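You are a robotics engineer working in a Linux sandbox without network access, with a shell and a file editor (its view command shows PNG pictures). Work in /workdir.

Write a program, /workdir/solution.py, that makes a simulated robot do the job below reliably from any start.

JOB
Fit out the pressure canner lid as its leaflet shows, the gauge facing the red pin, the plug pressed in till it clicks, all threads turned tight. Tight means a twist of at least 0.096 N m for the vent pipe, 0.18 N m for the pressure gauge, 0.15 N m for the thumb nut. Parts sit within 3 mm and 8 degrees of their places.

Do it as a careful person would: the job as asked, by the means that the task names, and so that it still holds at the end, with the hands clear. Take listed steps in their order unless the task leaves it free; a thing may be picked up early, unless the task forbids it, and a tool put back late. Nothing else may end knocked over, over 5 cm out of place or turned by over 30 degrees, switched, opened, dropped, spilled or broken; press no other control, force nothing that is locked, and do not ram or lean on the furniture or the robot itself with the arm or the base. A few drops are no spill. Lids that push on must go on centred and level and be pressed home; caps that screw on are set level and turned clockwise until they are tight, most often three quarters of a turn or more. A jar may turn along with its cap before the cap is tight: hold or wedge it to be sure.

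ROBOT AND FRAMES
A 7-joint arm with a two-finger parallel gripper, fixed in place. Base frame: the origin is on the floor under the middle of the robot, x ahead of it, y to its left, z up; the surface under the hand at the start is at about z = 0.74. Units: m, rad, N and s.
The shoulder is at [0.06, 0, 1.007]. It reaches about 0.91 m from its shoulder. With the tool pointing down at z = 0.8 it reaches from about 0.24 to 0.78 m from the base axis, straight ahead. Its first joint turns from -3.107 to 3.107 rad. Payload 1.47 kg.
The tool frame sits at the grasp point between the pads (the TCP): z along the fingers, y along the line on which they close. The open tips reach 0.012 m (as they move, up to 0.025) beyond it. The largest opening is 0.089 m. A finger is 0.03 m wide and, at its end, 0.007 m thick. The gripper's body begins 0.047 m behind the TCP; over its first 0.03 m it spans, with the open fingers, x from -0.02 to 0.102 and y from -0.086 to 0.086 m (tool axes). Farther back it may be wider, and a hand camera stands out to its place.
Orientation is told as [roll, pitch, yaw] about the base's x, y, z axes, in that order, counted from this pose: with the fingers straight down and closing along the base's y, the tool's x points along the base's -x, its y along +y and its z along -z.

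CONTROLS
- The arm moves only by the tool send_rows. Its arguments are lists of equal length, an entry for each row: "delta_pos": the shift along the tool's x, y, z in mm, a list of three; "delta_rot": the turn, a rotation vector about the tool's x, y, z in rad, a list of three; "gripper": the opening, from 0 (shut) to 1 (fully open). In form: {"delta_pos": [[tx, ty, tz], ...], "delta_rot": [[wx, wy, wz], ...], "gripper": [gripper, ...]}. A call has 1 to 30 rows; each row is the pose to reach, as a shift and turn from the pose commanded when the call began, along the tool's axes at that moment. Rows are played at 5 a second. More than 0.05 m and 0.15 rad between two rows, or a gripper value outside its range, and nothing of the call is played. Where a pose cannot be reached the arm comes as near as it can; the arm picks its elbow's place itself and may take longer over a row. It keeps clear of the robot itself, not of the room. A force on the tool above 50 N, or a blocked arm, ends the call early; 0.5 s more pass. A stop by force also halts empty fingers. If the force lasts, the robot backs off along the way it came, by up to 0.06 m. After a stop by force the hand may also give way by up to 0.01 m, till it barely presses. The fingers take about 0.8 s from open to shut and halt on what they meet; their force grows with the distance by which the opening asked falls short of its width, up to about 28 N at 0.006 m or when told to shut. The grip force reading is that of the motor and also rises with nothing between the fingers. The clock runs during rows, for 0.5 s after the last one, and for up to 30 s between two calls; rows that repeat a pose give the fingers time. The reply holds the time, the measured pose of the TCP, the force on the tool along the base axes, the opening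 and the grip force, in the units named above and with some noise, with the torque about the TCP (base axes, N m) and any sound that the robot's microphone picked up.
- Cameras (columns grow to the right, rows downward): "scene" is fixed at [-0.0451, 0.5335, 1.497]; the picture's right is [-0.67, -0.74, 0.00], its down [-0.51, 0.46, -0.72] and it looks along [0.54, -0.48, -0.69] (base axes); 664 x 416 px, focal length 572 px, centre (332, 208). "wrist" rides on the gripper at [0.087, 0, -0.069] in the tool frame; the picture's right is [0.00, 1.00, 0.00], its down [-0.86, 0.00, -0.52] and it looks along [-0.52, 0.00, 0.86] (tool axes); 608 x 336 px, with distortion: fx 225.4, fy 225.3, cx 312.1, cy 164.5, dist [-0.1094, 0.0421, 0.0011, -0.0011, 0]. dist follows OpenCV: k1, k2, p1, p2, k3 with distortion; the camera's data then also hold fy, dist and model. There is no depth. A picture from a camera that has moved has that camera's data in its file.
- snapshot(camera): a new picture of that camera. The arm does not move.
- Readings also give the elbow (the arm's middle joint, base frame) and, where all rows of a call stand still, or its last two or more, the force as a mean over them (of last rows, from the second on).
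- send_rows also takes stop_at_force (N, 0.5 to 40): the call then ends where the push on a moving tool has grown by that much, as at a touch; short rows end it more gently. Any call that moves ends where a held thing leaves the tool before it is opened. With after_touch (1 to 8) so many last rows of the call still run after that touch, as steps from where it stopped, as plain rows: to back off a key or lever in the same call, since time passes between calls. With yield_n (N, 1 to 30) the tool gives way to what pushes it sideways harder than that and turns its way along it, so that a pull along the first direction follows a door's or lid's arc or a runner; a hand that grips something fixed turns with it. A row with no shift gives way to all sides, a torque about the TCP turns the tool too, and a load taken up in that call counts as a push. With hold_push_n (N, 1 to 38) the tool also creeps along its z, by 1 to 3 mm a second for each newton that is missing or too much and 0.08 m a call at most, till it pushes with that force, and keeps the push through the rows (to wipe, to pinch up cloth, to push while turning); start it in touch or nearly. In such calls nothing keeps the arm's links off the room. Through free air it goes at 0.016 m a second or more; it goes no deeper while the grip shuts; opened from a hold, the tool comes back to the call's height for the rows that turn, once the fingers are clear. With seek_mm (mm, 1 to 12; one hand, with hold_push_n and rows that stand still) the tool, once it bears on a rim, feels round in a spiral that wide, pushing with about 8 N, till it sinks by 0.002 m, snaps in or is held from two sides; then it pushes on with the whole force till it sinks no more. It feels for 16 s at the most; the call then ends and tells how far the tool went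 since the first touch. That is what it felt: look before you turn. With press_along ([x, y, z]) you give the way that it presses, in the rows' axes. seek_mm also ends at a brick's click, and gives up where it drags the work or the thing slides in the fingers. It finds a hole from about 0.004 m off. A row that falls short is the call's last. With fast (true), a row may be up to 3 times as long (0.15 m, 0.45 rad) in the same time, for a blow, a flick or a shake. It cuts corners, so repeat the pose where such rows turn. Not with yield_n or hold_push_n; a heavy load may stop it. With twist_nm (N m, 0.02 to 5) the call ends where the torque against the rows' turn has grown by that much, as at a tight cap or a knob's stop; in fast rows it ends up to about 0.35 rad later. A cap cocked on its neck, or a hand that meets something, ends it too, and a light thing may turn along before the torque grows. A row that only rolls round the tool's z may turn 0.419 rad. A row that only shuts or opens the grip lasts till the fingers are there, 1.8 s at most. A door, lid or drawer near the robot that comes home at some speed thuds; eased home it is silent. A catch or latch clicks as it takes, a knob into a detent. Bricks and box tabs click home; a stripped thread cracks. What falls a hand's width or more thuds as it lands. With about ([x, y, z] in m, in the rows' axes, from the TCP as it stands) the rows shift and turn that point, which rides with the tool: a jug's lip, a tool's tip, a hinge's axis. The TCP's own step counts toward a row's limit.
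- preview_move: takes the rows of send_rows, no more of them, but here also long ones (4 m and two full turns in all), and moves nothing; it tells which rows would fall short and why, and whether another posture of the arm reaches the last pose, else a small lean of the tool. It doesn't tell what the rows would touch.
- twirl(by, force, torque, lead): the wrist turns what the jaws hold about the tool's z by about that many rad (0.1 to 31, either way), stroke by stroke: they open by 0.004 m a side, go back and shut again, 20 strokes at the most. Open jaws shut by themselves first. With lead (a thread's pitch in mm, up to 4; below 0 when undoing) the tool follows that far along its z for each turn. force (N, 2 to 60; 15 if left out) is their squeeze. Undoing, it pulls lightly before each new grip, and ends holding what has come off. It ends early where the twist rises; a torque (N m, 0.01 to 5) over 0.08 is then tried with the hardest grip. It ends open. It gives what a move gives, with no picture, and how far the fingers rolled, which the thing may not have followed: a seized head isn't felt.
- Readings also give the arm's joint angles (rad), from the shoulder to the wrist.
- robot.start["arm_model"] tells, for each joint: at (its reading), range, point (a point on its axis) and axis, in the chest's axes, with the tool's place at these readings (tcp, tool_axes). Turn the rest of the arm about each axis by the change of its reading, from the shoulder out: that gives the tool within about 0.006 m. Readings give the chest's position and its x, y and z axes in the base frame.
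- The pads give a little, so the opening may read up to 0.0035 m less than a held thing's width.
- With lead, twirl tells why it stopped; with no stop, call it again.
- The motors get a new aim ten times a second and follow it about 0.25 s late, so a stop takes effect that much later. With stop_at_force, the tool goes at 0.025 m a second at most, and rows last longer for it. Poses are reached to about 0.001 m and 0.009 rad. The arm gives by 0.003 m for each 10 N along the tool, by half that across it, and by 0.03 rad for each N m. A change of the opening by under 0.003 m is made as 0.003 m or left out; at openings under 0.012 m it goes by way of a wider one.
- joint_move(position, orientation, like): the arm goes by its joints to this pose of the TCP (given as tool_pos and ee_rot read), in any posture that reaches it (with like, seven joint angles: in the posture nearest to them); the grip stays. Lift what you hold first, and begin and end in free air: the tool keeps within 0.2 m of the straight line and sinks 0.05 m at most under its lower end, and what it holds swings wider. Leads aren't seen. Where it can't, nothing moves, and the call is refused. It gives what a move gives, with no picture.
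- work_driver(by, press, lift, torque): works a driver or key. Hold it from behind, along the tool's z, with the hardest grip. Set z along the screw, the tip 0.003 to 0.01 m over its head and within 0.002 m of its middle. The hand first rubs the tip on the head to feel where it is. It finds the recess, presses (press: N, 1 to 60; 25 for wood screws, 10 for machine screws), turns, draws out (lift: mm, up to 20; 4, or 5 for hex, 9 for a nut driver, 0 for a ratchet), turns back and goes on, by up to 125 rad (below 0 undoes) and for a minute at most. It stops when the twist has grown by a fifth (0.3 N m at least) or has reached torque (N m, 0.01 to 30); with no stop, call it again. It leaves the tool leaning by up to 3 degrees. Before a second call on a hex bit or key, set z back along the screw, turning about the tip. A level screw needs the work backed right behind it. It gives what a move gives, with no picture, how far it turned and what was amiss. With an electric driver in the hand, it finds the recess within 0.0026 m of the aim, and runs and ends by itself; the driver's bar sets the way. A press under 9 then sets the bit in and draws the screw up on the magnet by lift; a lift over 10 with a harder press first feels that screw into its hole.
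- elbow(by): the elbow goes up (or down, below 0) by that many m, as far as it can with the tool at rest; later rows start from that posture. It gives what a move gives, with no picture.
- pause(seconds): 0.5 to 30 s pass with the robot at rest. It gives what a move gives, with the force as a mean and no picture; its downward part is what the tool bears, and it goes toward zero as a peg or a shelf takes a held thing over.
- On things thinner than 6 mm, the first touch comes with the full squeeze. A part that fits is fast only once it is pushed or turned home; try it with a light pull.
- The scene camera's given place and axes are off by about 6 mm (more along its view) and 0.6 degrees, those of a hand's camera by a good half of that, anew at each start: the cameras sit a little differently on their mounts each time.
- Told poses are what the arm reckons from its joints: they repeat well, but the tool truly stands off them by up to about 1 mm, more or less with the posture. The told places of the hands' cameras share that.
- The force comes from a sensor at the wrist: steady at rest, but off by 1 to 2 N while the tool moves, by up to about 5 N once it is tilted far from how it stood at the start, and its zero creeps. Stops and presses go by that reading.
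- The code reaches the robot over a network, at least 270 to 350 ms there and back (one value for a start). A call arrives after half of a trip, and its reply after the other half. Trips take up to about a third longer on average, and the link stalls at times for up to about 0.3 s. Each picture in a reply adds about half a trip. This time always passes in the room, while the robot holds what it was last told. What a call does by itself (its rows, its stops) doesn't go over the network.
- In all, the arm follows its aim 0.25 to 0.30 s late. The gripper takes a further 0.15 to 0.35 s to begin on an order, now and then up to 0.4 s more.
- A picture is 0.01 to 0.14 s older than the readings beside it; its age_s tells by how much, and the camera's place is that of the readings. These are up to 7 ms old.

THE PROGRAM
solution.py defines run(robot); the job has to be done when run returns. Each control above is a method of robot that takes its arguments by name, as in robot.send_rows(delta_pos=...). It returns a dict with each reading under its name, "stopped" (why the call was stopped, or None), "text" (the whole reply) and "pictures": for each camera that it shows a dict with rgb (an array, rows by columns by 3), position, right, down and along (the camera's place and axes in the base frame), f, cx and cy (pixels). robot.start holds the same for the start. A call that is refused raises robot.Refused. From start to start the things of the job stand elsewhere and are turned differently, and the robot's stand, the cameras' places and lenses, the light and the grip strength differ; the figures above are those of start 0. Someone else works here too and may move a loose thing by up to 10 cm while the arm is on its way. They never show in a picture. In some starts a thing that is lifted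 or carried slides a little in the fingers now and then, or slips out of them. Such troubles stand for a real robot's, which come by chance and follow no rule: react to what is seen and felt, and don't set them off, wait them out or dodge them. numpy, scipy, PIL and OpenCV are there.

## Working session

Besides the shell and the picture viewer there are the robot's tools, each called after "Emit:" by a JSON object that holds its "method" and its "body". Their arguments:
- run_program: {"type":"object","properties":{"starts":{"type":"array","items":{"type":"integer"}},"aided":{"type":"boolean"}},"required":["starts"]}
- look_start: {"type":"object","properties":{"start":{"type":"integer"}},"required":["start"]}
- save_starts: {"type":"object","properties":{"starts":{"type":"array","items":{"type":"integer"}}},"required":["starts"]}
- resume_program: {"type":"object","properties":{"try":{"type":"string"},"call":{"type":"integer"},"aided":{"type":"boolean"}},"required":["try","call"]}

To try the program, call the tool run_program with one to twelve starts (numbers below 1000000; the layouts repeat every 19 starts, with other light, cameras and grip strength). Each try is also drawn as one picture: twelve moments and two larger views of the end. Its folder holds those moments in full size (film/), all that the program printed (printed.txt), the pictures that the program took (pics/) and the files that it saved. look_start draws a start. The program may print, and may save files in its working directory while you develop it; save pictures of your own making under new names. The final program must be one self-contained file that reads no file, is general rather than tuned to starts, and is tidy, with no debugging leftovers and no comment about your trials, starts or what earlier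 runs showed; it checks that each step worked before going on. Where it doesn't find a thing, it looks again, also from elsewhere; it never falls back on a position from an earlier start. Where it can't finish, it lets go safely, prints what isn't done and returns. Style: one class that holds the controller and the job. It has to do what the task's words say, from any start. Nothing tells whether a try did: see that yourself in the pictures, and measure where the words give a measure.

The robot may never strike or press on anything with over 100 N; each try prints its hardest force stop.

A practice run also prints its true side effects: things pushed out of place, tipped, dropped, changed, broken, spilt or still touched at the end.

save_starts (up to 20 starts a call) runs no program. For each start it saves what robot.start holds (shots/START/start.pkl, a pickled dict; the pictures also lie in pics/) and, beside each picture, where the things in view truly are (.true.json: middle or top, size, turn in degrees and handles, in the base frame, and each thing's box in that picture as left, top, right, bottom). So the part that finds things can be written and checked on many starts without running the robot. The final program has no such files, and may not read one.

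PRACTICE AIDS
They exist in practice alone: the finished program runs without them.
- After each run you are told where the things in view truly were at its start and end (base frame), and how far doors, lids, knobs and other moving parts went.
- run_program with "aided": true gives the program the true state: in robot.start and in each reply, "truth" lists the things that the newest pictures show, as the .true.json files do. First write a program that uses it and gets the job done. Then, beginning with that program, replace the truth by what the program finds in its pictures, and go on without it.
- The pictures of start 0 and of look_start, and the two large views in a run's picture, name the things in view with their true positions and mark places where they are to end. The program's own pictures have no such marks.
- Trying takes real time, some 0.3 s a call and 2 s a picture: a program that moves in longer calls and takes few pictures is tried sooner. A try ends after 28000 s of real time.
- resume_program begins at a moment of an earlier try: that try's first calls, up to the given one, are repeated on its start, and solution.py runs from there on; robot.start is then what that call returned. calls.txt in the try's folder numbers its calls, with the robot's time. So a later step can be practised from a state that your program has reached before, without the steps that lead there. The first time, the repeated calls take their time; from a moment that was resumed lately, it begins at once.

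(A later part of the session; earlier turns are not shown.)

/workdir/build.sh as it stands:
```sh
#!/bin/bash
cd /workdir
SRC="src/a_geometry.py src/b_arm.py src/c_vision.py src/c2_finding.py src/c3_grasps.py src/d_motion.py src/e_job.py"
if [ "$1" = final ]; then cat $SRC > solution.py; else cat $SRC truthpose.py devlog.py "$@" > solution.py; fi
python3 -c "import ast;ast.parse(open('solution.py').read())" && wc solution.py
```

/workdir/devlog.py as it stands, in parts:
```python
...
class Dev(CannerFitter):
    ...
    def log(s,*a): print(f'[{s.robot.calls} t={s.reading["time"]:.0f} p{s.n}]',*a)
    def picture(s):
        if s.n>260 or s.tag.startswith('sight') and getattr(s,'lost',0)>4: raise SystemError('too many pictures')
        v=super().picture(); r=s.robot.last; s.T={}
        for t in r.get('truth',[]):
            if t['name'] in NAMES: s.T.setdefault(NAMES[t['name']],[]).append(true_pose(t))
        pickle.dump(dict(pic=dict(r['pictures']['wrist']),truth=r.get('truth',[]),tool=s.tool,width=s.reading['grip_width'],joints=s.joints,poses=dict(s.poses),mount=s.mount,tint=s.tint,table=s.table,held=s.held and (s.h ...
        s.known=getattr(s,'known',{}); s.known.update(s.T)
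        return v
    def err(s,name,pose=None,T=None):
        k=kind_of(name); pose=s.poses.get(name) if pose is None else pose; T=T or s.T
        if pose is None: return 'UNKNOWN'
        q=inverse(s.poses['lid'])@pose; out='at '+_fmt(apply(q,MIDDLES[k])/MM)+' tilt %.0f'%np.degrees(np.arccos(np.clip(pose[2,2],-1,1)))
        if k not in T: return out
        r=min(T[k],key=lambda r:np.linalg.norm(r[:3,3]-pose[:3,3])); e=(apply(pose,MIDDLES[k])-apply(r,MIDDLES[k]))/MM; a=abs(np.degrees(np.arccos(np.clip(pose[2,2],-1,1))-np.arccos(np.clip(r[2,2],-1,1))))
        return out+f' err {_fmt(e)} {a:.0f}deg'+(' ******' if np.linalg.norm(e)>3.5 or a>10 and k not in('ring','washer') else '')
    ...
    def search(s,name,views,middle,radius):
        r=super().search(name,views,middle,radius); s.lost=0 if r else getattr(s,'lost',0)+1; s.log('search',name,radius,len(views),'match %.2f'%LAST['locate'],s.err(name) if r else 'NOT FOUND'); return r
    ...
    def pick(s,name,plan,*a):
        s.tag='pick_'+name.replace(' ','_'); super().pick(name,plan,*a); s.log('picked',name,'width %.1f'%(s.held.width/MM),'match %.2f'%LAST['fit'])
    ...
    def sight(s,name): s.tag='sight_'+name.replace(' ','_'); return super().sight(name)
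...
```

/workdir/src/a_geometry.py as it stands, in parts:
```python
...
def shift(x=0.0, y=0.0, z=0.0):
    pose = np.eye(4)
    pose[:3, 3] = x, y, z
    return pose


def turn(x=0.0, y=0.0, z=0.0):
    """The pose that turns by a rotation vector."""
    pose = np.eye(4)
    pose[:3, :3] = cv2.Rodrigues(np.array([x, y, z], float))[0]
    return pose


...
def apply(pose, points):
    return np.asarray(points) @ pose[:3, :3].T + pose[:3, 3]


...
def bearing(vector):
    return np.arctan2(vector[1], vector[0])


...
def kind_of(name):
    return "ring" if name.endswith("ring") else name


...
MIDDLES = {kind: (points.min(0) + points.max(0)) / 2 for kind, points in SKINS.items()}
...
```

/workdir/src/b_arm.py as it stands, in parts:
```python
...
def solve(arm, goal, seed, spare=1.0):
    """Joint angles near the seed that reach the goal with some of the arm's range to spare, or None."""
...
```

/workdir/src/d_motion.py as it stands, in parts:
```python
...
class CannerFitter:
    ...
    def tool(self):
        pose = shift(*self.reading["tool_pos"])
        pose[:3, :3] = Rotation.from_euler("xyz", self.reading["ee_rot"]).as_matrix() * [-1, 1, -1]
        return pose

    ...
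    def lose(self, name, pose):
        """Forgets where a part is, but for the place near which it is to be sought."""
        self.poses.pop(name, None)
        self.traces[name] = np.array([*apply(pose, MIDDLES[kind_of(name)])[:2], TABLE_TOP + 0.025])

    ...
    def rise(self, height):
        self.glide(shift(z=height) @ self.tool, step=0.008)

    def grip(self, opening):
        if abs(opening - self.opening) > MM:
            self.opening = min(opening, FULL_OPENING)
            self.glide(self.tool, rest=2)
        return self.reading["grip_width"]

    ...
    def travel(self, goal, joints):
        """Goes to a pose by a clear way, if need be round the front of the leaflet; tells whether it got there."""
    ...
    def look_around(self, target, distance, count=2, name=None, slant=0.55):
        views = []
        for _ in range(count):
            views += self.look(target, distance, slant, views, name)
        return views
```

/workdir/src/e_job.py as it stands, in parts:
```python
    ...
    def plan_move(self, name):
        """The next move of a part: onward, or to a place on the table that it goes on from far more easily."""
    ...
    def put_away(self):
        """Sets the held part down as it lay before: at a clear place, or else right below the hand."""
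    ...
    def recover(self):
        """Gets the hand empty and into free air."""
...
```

```bash
cd /workdir && for f in runs/03[012]*/log.txt; do awk -v r=${f:14:3} '/plan (first|second) ring/{p=$0; sub(/.*way/,"",p); sub(/ q .*/,"",p)} /search (first|second) ring 0.06/{s=$0; sub(/.* at /,"",s)} /picked (first|second) ring/{if(o)print o; w=$0; sub(/.*width /,"",w); o=r" "s" |"p" | w "w} /ring slipped/{o=o"  SLIP"} END{print o}' $f; done | sed 's/tilt 0 //; s/0deg//' | cut -c1-150
```

```text
119 111.6 233.8 4.5 err -1.1 0.8 0.1  | (0, 0) at 0.0 -0.0 -2.0 pick 0 c0.00 place 0 c0.99 | w 38.1 match 0.62
119 -119.7 257.3 4.4 err -0.5 1.3 -0.1  | (0, 0) at 0.0 -0.0 -2.0 pick 0 c0.00 place 0 c1.10 | w 38.1 match 0.64

121 -155.8 172.5 4.0 err 0.2 0.0 -0.6  | (0, 0) at 0.0 -0.0 -1.0 pick 0 c0.00 place 0 c0.61 | w 37.5 match 0.34
121 -0.3 217.2 4.4 err 0.3 0.2 -0.1  | (0, 0) at 0.0 -0.0 -2.0 pick 0 c0.00 place 0 c0.94 | w 37.5 match 0.60

123 61.4 233.5 4.3 err 1.4 -1.2 0.2  | (0, 0) at 0.0 -0.0 -2.0 pick 0 c0.00 place 0 c0.95 | w 37.7 match 0.70
123 119.9 204.1 4.3 err 0.9 -0.7 0.2  | (0, 0) at 0.0 -0.0 -2.0 pick 0 c0.00 place 0 c0.93 | w 37.7 match 0.65
124 186.6 259.4 4.3 err 0.6 0.3 -0.4  | (0, -10) at 12.0 0.0 -1.0 pick -10 c0.26 place -10 c0.89 | w 36.8 match 0.66  SLIP
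124 157.5 246.5 4.6 err 0.4 0.6 -0.1  | (0, 0) at 0.0 -0.0 -2.0 pick 0 c0.26 place 0 c1.09 | w 38.0 match 0.66
124 64.0 197.1 4.5 err 1.4 -0.0 -0.1  | (0, 0) at 0.0 -0.0 -2.0 pick 0 c0.00 place 0 c0.94 | w 37.6 match 0.67
125 208.3 275.5 5.1 err 0.7 -0.0 0.8  | (0, 30) at -12.0 -0.0 -1.0 pick 30 c0.19 place 30 c0.00 | w 38.1 match 0.74
125 5.7 203.6 4.2 err 0.5 0.1 -0.1  | (0, 0) at 0.0 -0.0 -2.0 pick 0 c0.00 place 0 c1.10 | w 37.7 match 0.70
125 -178.4 -32.0 4.3 err -0.0 0.0 0.1  | (0, 0) at 0.0 -0.0 -2.0 pick 0 c0.00 place 0 c0.94 | w 38.1 match 0.45
126 119.9 193.7 5.1 err 1.1 0.7 0.0  | (0, 0) at 0.0 -0.0 -2.0 pick 0 c0.01 place 0 c1.11 | w 37.8 match 0.65
126 243.1 260.8 6.4 err 0.3 1.0 1.3  | (0, 40) at -12.0 0.0 -1.0 pick 40 c0.28 place 40 c0.00 | w 38.1 match 0.55
127 75.1 200.4 5.1 err 0.5 -0.7 0.3  | (0, 0) at 0.0 -0.0 -2.0 pick 0 c0.00 place 0 c1.22 | w 37.2 match 0.70
127 -2.5 282.6 5.0 err 0.9 -1.2 0.3  | (0, 0) at 0.0 -0.0 -2.0 pick 0 c0.04 place 0 c1.16 | w 37.7 match 0.70
128 36.5 195.8 4.9 err -0.9 -0.3 0.2  | (0, 0) at 0.0 -0.0 -2.0 pick 0 c0.00 place 0 c1.10 | w 36.9 match 0.71
128 124.6 196.1 5.0 err -1.3 -1.0 0.3  | (0, 0) at 0.0 -0.0 -2.0 pick 0 c0.17 place 0 c1.16 | w 37.2 match 0.73
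  SLIP
129 35.1 175.8 5.1 err -0.8 1.3 0.2  | (0, 0) at 0.0 -0.0 -2.0 pick 0 c0.00 place 0 c1.11 | w 36.8 match 0.66
130 43.2 187.3 5.4 err 1.4 -1.0 0.6  | (0, 0) at 0.0 -0.0 -2.0 pick 0 c0.00 place 0 c1.15 | w 38.1 match 0.73  SLIP
130 -176.2 187.2 4.9 err 1.3 -0.7 0.1  | (0, 0) at 0.0 -0.0 -2.0 pick 0 c0.00 place 0 c1.07 | w 38.1 match 0.68
131 27.5 174.8 4.9 err -1.5 1.0 -0.1  | (0, 0) at 0.0 -0.0 -2.0 pick 0 c0.00 place 0 c0.96 | w 38.1 match 0.71
131 -180.1 38.8 4.8 err -0.8 0.5 -0.2  | (0, -20) at 12.0 -0.0 -1.0 pick -20 c0.04 place -20 c0.84 | w 37.1 match 0.52
132 55.5 222.6 4.8 err 0.5 -0.5 0.3  | (0, 0) at 0.0 -0.0 -2.0 pick 0 c0.00 place 0 c1.12 | w 37.6 match 0.71
132 -6.4 176.2 4.7 err 0.6 -0.0 0.2  | (0, 0) at 0.0 -0.0 -2.0 pick 0 c0.00 place 0 c1.08 | w 37.6 match 0.67
133 172.0 253.4 4.7 err 0.4 0.2 -0.0  | (0, 0) at -4.0 -0.0 -2.0 pick 0 c0.26 place 0 c0.97 | w 37.6 match 0.68
133 17.7 204.8 4.7 err 0.3 0.2 -0.0  | (0, 0) at 0.0 -0.0 -2.0 pick 0 c0.00 place 0 c1.07 | w 37.2 match 0.68
134 86.1 181.0 4.9 err 0.7 -0.6 -0.0  | (0, 0) at 0.0 -0.0 -2.0 pick 0 c0.00 place 0 c1.04 | w 37.7 match 0.43
134 -175.9 142.0 4.5 err 1.3 -0.7 -0.4  | (0, 0) at 0.0 -0.0 -1.0 pick 0 c0.00 place 0 c0.84 | w 36.7 match 0.59
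135 51.9 252.7 4.9 err -0.3 0.8 0.4  | (0, 0) at 0.0 -0.0 -2.0 pick 0 c0.00 place 0 c1.06 | w 37.0 match 0.68
135 76.6 177.1 4.6 err 0.6 0.4 0.1  | (0, 0) at 0.0 -0.0 -2.0 pick 0 c0.00 place 0 c1.08 | w 37.6 match 0.69
136 92.3 195.9 4.8 err 0.5 0.3 0.2  | (0, 0) at 0.0 -0.0 -2.0 pick 0 c0.00 place 0 c1.07 | w 37.1 match 0.73
136 166.7 252.6 4.4 err 1.3 -1.0 -0.2  | (0, 20) at -12.0 0.0 0.0 pick 20 c0.80 place 20 c0.00 | w 38.1 match 0.74
137 109.4 218.2 4.8 err -0.8 -0.1 0.3  | (0, 0) at 0.0 -0.0 -2.0 pick 0 c0.00 place 0 c1.01 | w 36.8 match 0.72  SLIP
137 105.0 153.0 4.6 err -0.0 0.7 0.1  | (0, 0) at 0.0 -0.0 -2.0 pick 0 c0.12 place 0 c1.01 | w 37.2 match 0.71
137 -191.9 177.4 4.3 err -0.1 0.1 -0.2  | (0, 0) at 0.0 -0.0 -2.0 pick 0 c0.00 place 0 c0.94 | w 36.8 match 0.58
```

```bash
cd /workdir && cat tmp/common.py | head -40; grep -n "DONE regulator" runs/032_start136/log.txt; ls runs/032_start136/v_05[0-9]* runs/032_start136/v_06[0-2]*
```

```text
def truth(F,name):
    v=F.picture(); r=min(F.T[kind_of(name)],key=lambda r:np.linalg.norm(r[:3,3]-F.tool[:3,3])); L=(F.T.get('lid') or F.known['lid'])[0]; q=inverse(L)@r
    lid,m=fit([v],'lid',F.poses['lid'],FLAT,(4,3,2,2),things={**F.things('lid'),**({name:F.tool@F.held.pose} if F.held else {})})
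    return 'TRUE '+_fmt(q[:3,3]/MM)+' tilt %.1f'%np.degrees(np.arccos(min(r[2,2],1)))+' yaw %.0f'%np.degrees(bearing(q[:3,0]))+' lid '+_fmt(L[:2,3]/MM)+' seen %.2f %.2f'%tuple((inverse(F.poses['lid'])@lid)[:2,3]/MM)
def rows(F,pts,rot=np.zeros(3),**k):
    R=F.tool[:3,:3]
    F.note(F.robot.send_rows(delta_pos=[(np.array(p)@R/MM).tolist() for p in pts],delta_rot=[list(rot)]*len(pts),gripper=[0]*len(pts),**k))
def aim(F,goal):
    for i in range(4):
        d=goal[:3,3]-F.tool[:3,3]; side=unit(np.cross(UP,goal[:3,3]))
        rows(F,[d+3*MM*side+4*MM*UP,d+3*MM*side+4*MM*UP,d+1.5*MM*side+4*MM*UP,d+4*MM*UP,d+3*MM*UP,d+1.5*MM*UP,d,d],rotation_vector(inverse(F.tool)@goal))
        e=(F.tool-goal)[:3,3]/MM; print('   aim',np.round(e,2))
        if np.linalg.norm(e[:2])<0.3: break
def est(F): return 'est '+_fmt((inverse(F.poses['lid'])@F.tool@F.held.pose)[:3,3]/MM)+' F '+_fmt(F.reading['wrist_force'])+' '+str(F.reading.get('heard') or '')+' '+str(F.reading['stopped'] or '')[:50]
67:[324 t=902 p56] DONE regulator at -37.7 -65.5 80.4 tilt 0 err 0.1 0.1 0.3 0deg yaw 73.3 
runs/032_start136/v_050_sight_regulator.pkl
runs/032_start136/v_051_sight_regulator.pkl
runs/032_start136/v_052_pick_regulator.pkl
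runs/032_start136/v_053_hover_regulator.pkl
runs/032_start136/v_054_inspect_regulator.pkl
runs/032_start136/v_055_inspect_regulator.pkl
runs/032_start136/v_056_sight_first_ring.pkl
runs/032_start136/v_057_sight_first_ring.pkl
runs/032_start136/v_058_sight_first_ring.pkl
runs/032_start136/v_059_pick_first_ring.pkl
runs/032_start136/v_060_hover_first_ring.pkl
runs/032_start136/v_061_sight_second_ring.pkl
runs/032_start136/v_062_sight_second_ring.pkl
```

```bash
cd /workdir && cat > tmp/x_drop.py <<'EOF'
def drop(F,name,u,v,h):
    k=kind_of(name); part=F.tool@F.held.pose; goal=shift(*apply(F.poses['lid'],[u,v,h])-part[:3,3])@F.tool
    az=bearing(goal[:3,3])-bearing(F.tool[:3,3]); goal=shift(*goal[:3,3])@turn(z=az)@shift(*-goal[:3,3])@goal
    j=solve(F.arm,goal,F.joints+np.eye(7)[0]*az,0)
    if j is None or not F.travel(goal,j): F.log('no drop path')
    pose=F.tool@F.held.pose; w=F.held.width; F.held=None; F.grip(w+0.02); F.lose(name,pose); F.rise(0.03)
def refind(F,name):
    k=kind_of(name); F.tag='wide_'+k; trace=F.traces[name]
    found=F.search(name,F.look_around(trace,0.24,3),trace,0.16)
    T=min(F.known[k],key=lambda r:np.linalg.norm(r[:3,3]-trace)); F.poses[name]=T
    F.log('TRUE',name,F.err(name))
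    F.tag='near_'+k; m=apply(T,MIDDLES[k]); views=F.look_around(m,0.15,3,name); del F.poses[name]
    if not F.search(name,views,m,0.06) or np.linalg.norm(apply(F.poses[name],MIDDLES[k])-m)>0.004: F.poses[name]=T
def grab(F,name):
    for i in range(3):
        try: F.pick(name,F.plan_move(name)); return True
        except Setback as e:
            F.log('setback',e)
            if 'no way' in str(e): return False
            F.recover(); F.lose(name,F.poses.get(name,F.tool)); refind(F,name)
def go(F):
    for name,spots in (('first ring',[(0.03,0.06,0.1),(-0.05,0.03,0.1),(0.05,-0.05,0.11),(0.0,0.02,0.115),(0.07,0.03,0.1)]),('washer',[(0.04,0.05,0.08),(0.02,-0.07,0.08),(-0.06,0.035,0.09)]),('gauge',[(0.04,0.06,0.075),(0.05,-0.04,0.09),(0.066,0.01,0.07)])):
        F.sight(name)
        for u,v,h in spots:
            if not grab(F,name): break
            drop(F,name,u,v,h); refind(F,name)
        else:
            if grab(F,name): F.put_away()
EOF
sed -i 's/if s.n>260 or s.tag.startswith/if s.n>300 or s.tag.startswith/' devlog.py; python3 mkres.py 032_start136 56 tmp/x_drop.py
```

```text
  1708  34763 588998 solution.py
resume at call 326
```

Emit:
{"method": "resume_program", "body": {"try": "032_start136", "call": 326, "aided": true}}

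```text
start 136: the program ran to its end; ended at 1522 s after 330 calls; force stops 0; side effects: cl gauge on the floor; cl gauge broken; picture: runs/033_start136/film.png
truly, at the start (base frame, m): lid handle middle [0.252, 0.54, 0.756], turned -29.0 degrees; lock pin middle [0.237, 0.316, 0.751], turned 105.0 degrees; regulator weight middle [0.21, 0.608, 0.76], turned -157.0 degrees; weight ring middle [0.343, 0.718, 0.744], turned -152.0 degrees; weight ring middle [0.333, 0.624, 0.744], turned -115.0 degrees; gauge washer middle [0.179, 0.464, 0.756], turned -43.0 degrees; thumb nut middle [0.271, 0.596, 0.746], turned 124.0 degrees; safety plug middle [0.275, 0.291, 0.749], turned 90.0 degrees; vent pipe middle [0.544, 0.183, 0.75], turned 128.0 degrees; pressure gauge middle [0.51, 0.245, 0.768], turned 26.0 degrees; long rail middle [0.099, 0.58, 0.762], turned -45.0 degrees; washer rest middle [0.179, 0.464, 0.747], turned -43.0 degrees; long rail middle [0.067, 0.612, 0.762], turned -45.0 degrees
truly, at the end (base frame, m): lid handle middle [0.406, 0.421, 0.79], turned -45.0 degrees; lock pin middle [0.356, 0.371, 0.786], turned 106.0 degrees; regulator weight middle [0.425, 0.347, 0.82], turned -169.0 degrees; weight ring middle [0.343, 0.718, 0.744], turned -152.0 degrees; weight ring middle [0.475, 0.552, 0.744], turned 101.0 degrees; gauge washer middle [0.236, 0.528, 0.741], turned -76.0 degrees; thumb nut middle [0.406, 0.421, 0.812], turned -95.0 degrees; safety plug middle [0.332, 0.44, 0.787], turned 119.0 degrees; vent pipe middle [0.425, 0.347, 0.801], turned -102.0 degrees; fittings board middle [0.517, 0.274, 0.753], turned -47.0 degrees; pressure canner lid middle [0.406, 0.421, 0.776], turned -45.0 degrees; canner lid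 leaflet middle [0.587, 0.569, 0.883], turned -46.0 degrees; washer rest middle [0.179, 0.464, 0.747], turned -43.0 degrees
```

```bash
cd /workdir && grep -v "plan \|print" runs/033_start136/log.txt | sed 's/deg//' | cut -c1-150
```

```text
[9 t=924 p3] search first ring 0.06 3 match 0.64 at 92.3 196.0 4.8 tilt 0 err 0.4 0.4 0.1 0
[17 t=941 p4] picked first ring width 36.8 match 0.74
[31 t=962 p7] search first ring 0.16 3 match 0.61 at 29.6 59.6 38.5 tilt 0 err 0.9 -0.5 -0.7 0
[31 t=962 p7] TRUE first ring at 29.4 60.6 39.2 tilt 0 err 0.0 0.0 0.0 0
[41 t=978 p10] search first ring 0.06 3 match 0.51 at 29.7 59.4 38.7 tilt 0 err 1.1 -0.6 -0.5 0
[48 t=992 p11]    lowered short by 0.9
[50 t=996 p11] picked first ring width 36.8 match 0.69
[65 t=1017 p14] search first ring 0.16 3 match 0.63 at -49.3 29.8 38.5 tilt 0 err 0.8 -0.4 -0.7 0
[65 t=1017 p14] TRUE first ring at -49.7 30.6 39.2 tilt 0 err 0.0 0.0 0.0 0
[76 t=1035 p17] search first ring 0.06 3 match 0.54 at -49.5 29.8 38.6 tilt 0 err 0.7 -0.4 -0.5 0
[85 t=1053 p18] picked first ring width 37.6 match 0.71
[100 t=1076 p21] search first ring 0.16 3 match 0.70 at 48.8 -49.7 38.5 tilt 0 err 0.5 -0.7 -0.6 0
[100 t=1076 p21] TRUE first ring at 49.0 -48.9 39.2 tilt 0 err 0.0 0.0 0.0 0
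[110 t=1092 p24] search first ring 0.06 3 match 0.57 at 48.9 -49.8 38.5 tilt 0 err 0.6 -0.7 -0.7 0
[119 t=1112 p25] picked first ring width 37.1 match 0.68
[134 t=1133 p28] search first ring 0.16 3 match 0.16 NOT FOUND
[134 t=1133 p28] TRUE first ring at 1.2 36.5 70.2 tilt 5 err 0.0 0.0 0.0 0
[143 t=1148 p31] search first ring 0.06 3 match 0.00 NOT FOUND
[151 t=1166 p32] picked first ring width 38.1 match 0.67
[165 t=1187 p35] search first ring 0.16 3 match 0.51 at 142.2 44.0 4.7 tilt 0 err 0.8 -0.4 0.0 0
[165 t=1187 p35] TRUE first ring at 141.9 44.9 4.7 tilt 0 err 0.0 0.0 0.0 0
[176 t=1211 p38] search first ring 0.06 3 match 0.46 at 142.0 43.7 4.7 tilt 0 err 0.9 -0.7 0.0 0
[176 t=1211 p38] setback there is no way to take the first ring
[185 t=1229 p41] search washer 0.06 3 match 0.61 at -129.6 190.3 17.8 tilt 0 err 0.8 0.2 1.7 0
[193 t=1247 p42] picked washer width 24.0 match 0.74
[207 t=1273 p45] search washer 0.16 3 match 0.68 at 39.0 49.1 36.0 tilt 0 err -0.1 -0.5 -0.1 0
[207 t=1273 p45] TRUE washer at 39.3 49.4 36.2 tilt 0 err 0.0 0.0 0.0 0
[217 t=1288 p48] search washer 0.06 3 match 0.61 at 39.1 49.1 36.1 tilt 0 err 0.1 -0.3 -0.0 0
[224 t=1306 p49]    lowered short by 1.3
[226 t=1310 p49] picked washer width 23.2 match 0.67
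[241 t=1336 p52] search washer 0.16 3 match 0.68 at 18.5 -69.5 35.9 tilt 0 err -0.1 -0.1 -0.2 0
[241 t=1336 p52] TRUE washer at 18.7 -69.5 36.2 tilt 0 err 0.0 0.0 0.0 0
[251 t=1355 p55] search washer 0.06 3 match 0.64 at 18.9 -69.7 35.7 tilt 0 err 0.4 0.0 -0.5 0
[257 t=1371 p56]    lowered short by 1.0
[259 t=1375 p56] picked washer width 24.0 match 0.67
[274 t=1402 p59] search washer 0.16 3 match 0.69 at -59.9 35.3 36.1 tilt 0 err 0.4 0.2 -0.0 0
[274 t=1402 p59] TRUE washer at -60.3 35.5 36.2 tilt 0 err 0.0 0.0 0.0 0
[284 t=1418 p62] search washer 0.06 3 match 0.64 at -60.0 35.2 36.3 tilt 0 err 0.4 -0.0 0.1 0
[290 t=1434 p63]    lowered short by 1.4
[292 t=1437 p63] picked washer width 23.2 match 0.68
[297 t=1449 p63]    lowered: part at -44.2 194.6 1.2 F 0.4 0.0 -0.5 
[310 t=1476 p66] search gauge 0.06 3 match 0.52 at -48.9 -197.8 29.7 tilt 90 err 0.3 0.3 1.5 0
[318 t=1502 p67] picked gauge width 52.0 match 0.53
[318 t=1502 p67] no drop path
   [319] t=1505 send_rows z 77.1 w 72.0 F 0.4 0.1 -0.9 M [0.04, 0.09, 0.03] |  | crash, thud, thud 
[330 t=1522 p70] search gauge 0.16 3 match 0.06 NOT FOUND
[330 t=1522 p70] TRUE gauge at 107.0 -60.0 -729.8 tilt 90 err 0.0 0.0 0.0 0
[330 t=1522 p70] search gauge 0.06 0 match 0.00 NOT FOUND
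[330 t=1522 p70] setback there is no way to take the gauge
```

```bash
cd /workdir && ls && cat build.sh && wc -l src/*.py && ls runs | tail -12
```

```text
ba.py
body.py
build.sh
collect.py
devlog.py
dry.py
dry2.py
dv.py
ed.py
lg.sh
lib0.py
mkres.py
moved.py
ov.py
ph.py
pics
runs
shots
sm.py
solution.py
src
start0
t1.py
t10.py
t11.py
t12.py
t13.py
t14.py
t15.py
t2.py
t3.py
t4.py
t5.py
t6.py
t7.py
t8.py
t9.py
t9b.py
tmp
tools.py
truthpose.py
#!/bin/bash
cd /workdir
SRC="src/a_geometry.py src/b_arm.py src/c_vision.py src/c2_finding.py src/c3_grasps.py src/d_motion.py src/e_job.py"
if [ "$1" = final ]; then cat $SRC > solution.py; else cat $SRC truthpose.py devlog.py "$@" > solution.py; fi
python3 -c "import ast;ast.parse(open('solution.py').read())" && wc solution.py
  196 src/a_geometry.py
  113 src/b_arm.py
  226 src/c2_finding.py
  110 src/c3_grasps.py
  162 src/c_vision.py
  206 src/d_motion.py
  540 src/e_job.py
 1553 total
031_start127
031_start128
031_start129
031_start130
032_start131
032_start132
032_start133
032_start134
032_start135
032_start136
032_start137
033_start136
```

```bash
cd /workdir && cat src/a_geometry.py src/b_arm.py
```

```text
"""Fits out a pressure canner lid: handle, thumb nut, plug, lock pin, vent pipe, weights, washer, gauge.

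Poses are 4 x 4 matrices in the base frame. A part's own frame has its origin in the middle of its
underside and z along its axis, as it stands on the finished lid.
"""
import contextlib
import functools
import itertools
from types import SimpleNamespace

import cv2
import numpy as np
from scipy.ndimage import distance_transform_edt, maximum_filter, minimum_filter
from scipy.spatial import cKDTree
from scipy.spatial.transform import Rotation

MM = 0.001
UP = np.array([0.0, 0.0, 1.0])
TABLE_TOP = 0.74


# ---------------------------------------------------------------- poses

def shift(x=0.0, y=0.0, z=0.0):
    pose = np.eye(4)
    pose[:3, 3] = x, y, z
    return pose


def turn(x=0.0, y=0.0, z=0.0):
    """The pose that turns by a rotation vector."""
    pose = np.eye(4)
    pose[:3, :3] = cv2.Rodrigues(np.array([x, y, z], float))[0]
    return pose


def inverse(pose):
    back = np.eye(4)
    back[:3, :3] = pose[:3, :3].T
    back[:3, 3] = -pose[:3, 3] @ pose[:3, :3]
    return back


def apply(pose, points):
    return np.asarray(points) @ pose[:3, :3].T + pose[:3, 3]


def rotation_vector(pose):
    return Rotation.from_matrix(pose[:3, :3]).as_rotvec()


def unit(vectors):
    return vectors / (np.linalg.norm(vectors, axis=-1, keepdims=True) + 1e-12)


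def wrap(angle, period=2 * np.pi):
    return (angle + period / 2) % period - period / 2


def bearing(vector):
    return np.arctan2(vector[1], vector[0])


def alike(first, second, distance, cosine, axes=(0, 1, 2)):
    """Whether two poses are this near each other, and these axes of theirs this nearly parallel."""
    return np.linalg.norm((first - second)[:3, 3]) < distance and (first * second)[:3, axes].sum(0).min() > cosine


def tool_pose(point, azimuth, tilt=0.0):
    """The hand pointing down with its camera toward the azimuth; a positive tilt raises the camera."""
    return shift(*point) @ turn(z=azimuth) @ turn(y=-tilt) @ turn(x=np.pi)


# ---------------------------------------------------------------- shapes, as convex solids (sizes in mm)

TABLE, WOOD, BRASS, RED, BLACK, GREY, GLOSS, ANY, STEEL = range(9)


def solid(lower, upper, colour, place):
    """The solid between two outlines, as its corners and the planes of its faces."""
    lower, upper = (apply(place, np.array(rim, float) * MM) for rim in (lower, upper))
    axis = place[:3, 2]
    walls = unit(np.cross(np.roll(lower, -1, 0) - lower, upper - lower))
    offsets = np.r_[(walls * lower).sum(1), -axis @ lower[0], axis @ upper[0]]
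    return SimpleNamespace(lower=lower, upper=upper, normals=np.vstack([walls, -axis, axis]), offsets=offsets, colour=colour)


def drum(radius, bottom, top, colour, upper=None, corners=28, at=(0, 0), place=np.eye(4)):
    angles = np.arange(corners) * 2 * np.pi / corners
    rims = [np.c_[at[0] + r * np.cos(angles), at[1] + r * np.sin(angles), np.full(corners, z)]
            for r, z in ((radius, bottom), (upper or radius, top))]
    return solid(*rims, colour, place)


def block(length, width, bottom, top, colour, at=(0, 0), place=np.eye(4)):
    rim = np.array([[1, 1], [-1, 1], [-1, -1], [1, -1]]) * [length / 2, width / 2] + at
    return solid(np.c_[rim, [bottom] * 4], np.c_[rim, [top] * 4], colour, place)


def mouth(radius, height, colour=BLACK, at=(0, 0)):
    """The opening of a bore, drawn on the face that it lies in."""
    return drum(radius, height - 0.03, height + 0.03, colour, at=at)


PLUG_AT, VENT_AT, LOCK_AT, GAUGE_AT = (-38, 65.8), (-38, -65.8), (-70, 0), (66, 0)
DIAL = shift(z=43 * MM) @ turn(y=np.pi / 2)
SHAPES = {
    "lid": [drum(129.3, 0, 9.5, GREY, corners=60), drum(121.3, 9.5, 25.7, GREY, upper=112.8, corners=48),
            drum(112.8, 25.7, 34, GREY, upper=98, corners=48),
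            *[block(16, 26, 0, 7.7, GREY, at=(131, 0), place=turn(z=k * np.pi / 3)) for k in range(6)],
            *[drum(12, 34, 45.5, GREY, corners=16, at=at) for at in (PLUG_AT, VENT_AT, LOCK_AT, GAUGE_AT)],
            mouth(4.85, 45.5, at=PLUG_AT), mouth(5.1, 45.5, at=VENT_AT), mouth(4, 45.5, at=LOCK_AT),
            drum(4.7, 45.5, 55, BRASS, at=GAUGE_AT), drum(3, 34, 72, GREY, corners=12),
            *[block(3, 28, 34, 38, GREY, at=(side * 13.5, 0)) for side in (-1, 1)]],
    "leaflet": [block(2, 420, 0, 312, GREY, place=turn(y=0.39)), block(140, 420, 0, 1.5, GREY, at=(70, 0))],
    "board": [block(230, 56, 0, 18, WOOD), drum(4.6, 18, 27, WOOD, corners=12, at=(80, 0))],
    "rest": [block(44, 44, 0, 5, WOOD), block(42, 10, 5, 15, WOOD)],
    "handle": [block(21.5, 26, 0, 18.5, GLOSS), block(21.5, 75, 18.5, 32, GLOSS)],
    "nut": [drum(12, 0, 9.7, BRASS), drum(12, 9.7, 13.2, BRASS, upper=9.3)],
    "plug": [drum(3.8, 0, 9.5, BLACK), drum(10, 9.5, 17.5, BLACK), drum(10, 17.5, 19, BLACK, upper=8.5)],
    "pin": [drum(3.3, 0, 11.5, STEEL), drum(7.5, 11.5, 21, RED), drum(7.5, 21, 22, RED, upper=6.5)],
    "vent pipe": [drum(3.6, 0, 6.5, BRASS), drum(11, 6.5, 16.7, BRASS, corners=6), drum(3.4, 16.7, 41.7, BRASS)],
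    "regulator": [drum(17, 0, 6.2, STEEL), drum(8.7, 6.2, 26.4, STEEL), drum(8.8, 26.4, 38.2, BLACK), drum(8.8, 38.2, 40, BLACK, upper=7.5)],
    "ring": [drum(19, 0, 9, STEEL), mouth(9.8, 9, ANY), mouth(9.8, 0, ANY)],
    "washer": [drum(7, 0, 1.3, GREY), drum(12.2, 1.3, 3, GREY), mouth(5.4, 3, ANY)],
    "gauge": [drum(11.4, 0, 11, BRASS, corners=6), drum(5.8, 11, 18, BRASS),
              drum(26, -8.8, 10, STEEL, corners=40, place=DIAL), drum(24.5, -10, -8.8, STEEL, upper=26, corners=40, place=DIAL)],
}


def kind_of(name):
    return "ring" if name.endswith("ring") else name


def cast(solids, eye, targets, up=UP):
    """For the rays from the eye through the targets: how far they get (1 at the target), and the colour met.

    Polished steel looks grey where it mirrors the ceiling, and can have any colour elsewhere.
    """
    rays = targets - eye
    depth, colour = np.full(len(rays), np.inf), np.full(len(rays), ANY)
    for body in solids:
        slope = body.normals @ rays.T + 1e-15
        reach = (body.offsets - body.normals @ eye)[:, None] / slope
        entries = np.where(slope < 0, reach, -np.inf)
        entry = entries.max(0)
        hit = (entry < np.where(slope < 0, np.inf, reach).min(0)) & (entry > 0) & (entry < depth)
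        depth[hit], colour[hit] = entry[hit], body.colour
        if body.colour == STEEL:
            incoming, normals = unit(rays[hit]), body.normals[entries[:, hit].argmax(0)]
            mirrored = incoming - 2 * (incoming * normals).sum(1, keepdims=True) * normals
            colour[hit] = np.where(mirrored @ up > 0.1, GREY, ANY)
    return depth, colour


def strew(starts, ends, spacing):
    """Points along line segments, with each one's direction."""
    counts = np.maximum(1, np.round(np.linalg.norm(ends - starts, axis=1) / spacing)).astype(int)
    which = np.repeat(np.arange(len(counts)), counts)
    share = (np.arange(len(which)) - (np.cumsum(counts) - counts)[which] + 0.5) / counts[which]
    return starts[which] + share[:, None] * (ends - starts)[which], unit(ends - starts)[which]


def outline(solids, pose, eye, spacing):
    """The edges seen from the eye: points, directions across them, and the colours behind and ahead."""
    eye, starts, ends = apply(inverse(pose), eye), [], []
    for body in solids:
        facing = body.normals[:-2] @ eye > body.offsets[:-2]
        seams = facing != np.roll(facing, 1)
        starts += [body.lower, body.upper, body.lower[seams]]
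        ends += [np.roll(body.lower, -1, 0), np.roll(body.upper, -1, 0), body.upper[seams]]
    points, along = strew(np.vstack(starts), np.vstack(ends), spacing)
    seen = cast(solids, eye, points)[0] > 1 - 0.2 * MM / np.linalg.norm(points - eye, axis=1)
    points, across = points[seen], unit(np.cross(along[seen], points[seen] - eye))
    beside = np.vstack([points - 0.1 * MM * across, points + 0.1 * MM * across])
    behind, ahead = cast(solids, eye, beside, pose[2, :3])[1].reshape(2, -1)
    return apply(pose, points), across @ pose[:3, :3].T, behind, ahead


def skin(solids, spacing):
    """Points spread over the surfaces of the solids."""
    rings = []
    for body in solids:
        levels = np.linspace(0, 1, int(np.linalg.norm(body.upper[0] - body.lower[0]) / spacing) + 2)
        rings += [body.lower + level * (body.upper - body.lower) for level in levels]
        for rim in (body.lower, body.upper):
            middle = rim.mean(0)
            rings += [middle + share * (rim - middle)
                      for share in np.linspace(0, 1, int(np.linalg.norm(rim[0] - middle) / spacing) + 2)]
    points = strew(np.vstack(rings), np.vstack([np.roll(ring, -1, 0) for ring in rings]), spacing / 2)[0]
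    return points[np.unique(np.round(points / spacing), axis=0, return_index=True)[1]]


SKINS = {kind: skin(solids, {"lid": 5, "board": 4, "leaflet": 10}.get(kind, 2) * MM) for kind, solids in SHAPES.items()}
MIDDLES = {kind: (points.min(0) + points.max(0)) / 2 for kind, points in SKINS.items()}
RADII = {kind: np.linalg.norm(points - MIDDLES[kind], axis=1).max() for kind, points in SKINS.items()}


# ---------------------------------------------------------------- the arm and the hand

FULL_OPENING = 0.0888
GIVE = 0.15 * MM
CAMERA_AT, CAMERA_AIM = np.array([0.087, 0, -0.069]), np.array([-0.52, 0, 0.854])


def read_arm(start):
    model, chest = start["arm_model"], shift(*start["chest position"])
    chest[:3, :3] = np.transpose(start["chest axes"])
    tool = shift(*model["tcp"])
    tool[:3, :3] = np.transpose(model["tool_axes"])
    return SimpleNamespace(joints=np.array(model["at"]), limits=np.array(model["range"]), tool=chest @ tool,
                           points=apply(chest, model["point"]), axes=unit(np.array(model["axis"])) @ chest[:3, :3].T)


def chain(arm, joints):
    """The tool's pose at these joint angles, and each joint's place and axis."""
    pose, points, axes = np.eye(4), [], []
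    for point, axis, angle in zip(arm.points, arm.axes, joints - arm.joints):
        points.append(apply(pose, point))
        axes.append(pose[:3, :3] @ axis)
        link = turn(*axis * angle)
        link[:3, 3] = point - link[:3, :3] @ point
        pose = pose @ link
    return pose @ arm.tool, np.array(points), np.array(axes)


def solve(arm, goal, seed, spare=1.0):
    """Joint angles near the seed that reach the goal with some of the arm's range to spare, or None."""
    joints = np.array(seed, float)
    for _ in range(40):
        pose, points, axes = chain(arm, joints)
        error = np.r_[goal[:3, 3] - pose[:3, 3], 0.3 * cv2.Rodrigues(goal[:3, :3] @ pose[:3, :3].T)[0].ravel()]
        if np.linalg.norm(error) < 0.3 * MM and abs(joints[2]) < 0.02:
            joints = wrap(joints)
            free = np.minimum(joints - arm.limits[:, 0], arm.limits[:, 1] - joints).min() > 0.1 + 0.15 * spare
            bent = np.linalg.norm(points[5] - points[1]) < 0.647 - 0.012 * spare and joints[5] > 0.1 + 0.15 * spare
            return joints if free and bent else None
        slopes = np.vstack([np.cross(axes, pose[:3, 3] - points).T, 0.3 * axes.T, np.eye(7)[2]])
        step = np.linalg.solve(slopes.T @ slopes + 2e-4 * np.eye(7), slopes.T @ np.r_[error, -joints[2]])
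        joints += step * 0.5 / max(0.5, np.abs(step).max())
        joints[3] = max(joints[3], 0.45 + 0.1 * spare)
    return None


def postures(arm, goal):
    """The elbow-up postures that reach the goal, one for each way of bending the wrist."""
    azimuth = bearing(goal[:3, 3] - 0.2 * goal[:3, 2] - arm.points[0])
    roll = wrap(azimuth - bearing(goal[:3, 0]))
    side = np.sign(np.cross([np.cos(azimuth), np.sin(azimuth), 0], goal[:3, 2])[2])
    twists = (0, 1.6 * side) if goal[2, 2] > -0.75 else (0,)
    found = [solve(arm, goal, [azimuth, 0.3, 0, 1.8, twist, 1.3, roll]) for twist in twists]
    return [joints for joints in found if joints is not None]


def tip_depth(width):
    """How far the fingertips reach beyond the TCP at this opening."""
    return np.sqrt(0.055 ** 2 - (width / 2 - 0.0089) ** 2) - 0.0301


@functools.cache
def hand_boxes(width, opening):
    """Lower and upper corners of boxes round the hand, whose fingers move between the width and the opening."""
    tip, inner, outer = tip_depth(width) / MM, width / 2 / MM, opening / 2 / MM
    fingers = [[(-15, inner, tip - 14), (15, outer + 8, tip)],
               [(-16, inner, tip - 40), (16, outer + 13, tip - 14)],
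               [(-22, inner, tip - 110), (22, max(outer + 44, 66), tip - 40)]]
    fingers += [[(low[0], -high[1], low[2]), (high[0], -low[1], high[2])] for low, high in fingers]
    body = [[(-29, -54, -80), (29, 54, -43)], [(-58, -54, -150), (42, 54, -78)], [(-45, -45, -290), (45, 45, -150)],
            [(25, -25, -115), (85, 25, -78)], [(69, -25, -103), (107, 25, -65)]]
    return np.array(fingers + body) * MM


def box_corners(boxes):
    picks = np.indices((2, 2, 2)).reshape(3, -1).T
    return boxes[:, picks, np.arange(3)].reshape(-1, 3)


def box_gap(boxes, points):
    """The distance from the boxes to the nearest of the points, up to 20 mm."""
    boxes, points, limit = boxes.astype(np.float32), points.T.astype(np.float32, order="C"), 0.02
    for axis in (1, 0, 2):
        points = points[:, (points[axis] > boxes[:, 0, axis].min() - limit) & (points[axis] < boxes[:, 1, axis].max() + limit)]
    squares = sum(np.maximum(np.maximum(boxes[:, :1, axis] - points[axis], points[axis] - boxes[:, 1:, axis]), 0) ** 2
                  for axis in range(3))
    return float(np.sqrt(squares.min(initial=limit ** 2)))


def clearance(tool, boxes, points):
    """How near the boxes, which ride with the tool, come to the table or to the points."""
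    return min(apply(tool, box_corners(boxes))[:, 2].min() - TABLE_TOP, box_gap(boxes, apply(inverse(tool), points)))


def aloft(arm, pose, joints, height):
    """A pose and its posture raised to this height: straight and a little toward the robot, or else by the shoulder."""
    rise = height - pose[2, 3]
    if rise < MM:
        return pose, joints
    high = shift(*rise * UP - 0.5 * max(rise - 0.05, 0) * unit(pose[:3, 3] * [1, 1, 0])) @ pose
    raised = solve(arm, high, joints)
    if raised is None:
        raised = joints - np.eye(7)[1] * rise / np.linalg.norm(pose[:2, 3])
        high = chain(arm, raised)[0]
    return high, raised


def finger_solids(tool, width):
    """What the hand hides from its own camera."""
    return [block(*(high - low)[:2], low[2], high[2], BLACK, at=(low + high)[:2] / 2, place=tool)
            for low, high in hand_boxes(width, width)[:6] / MM]
```

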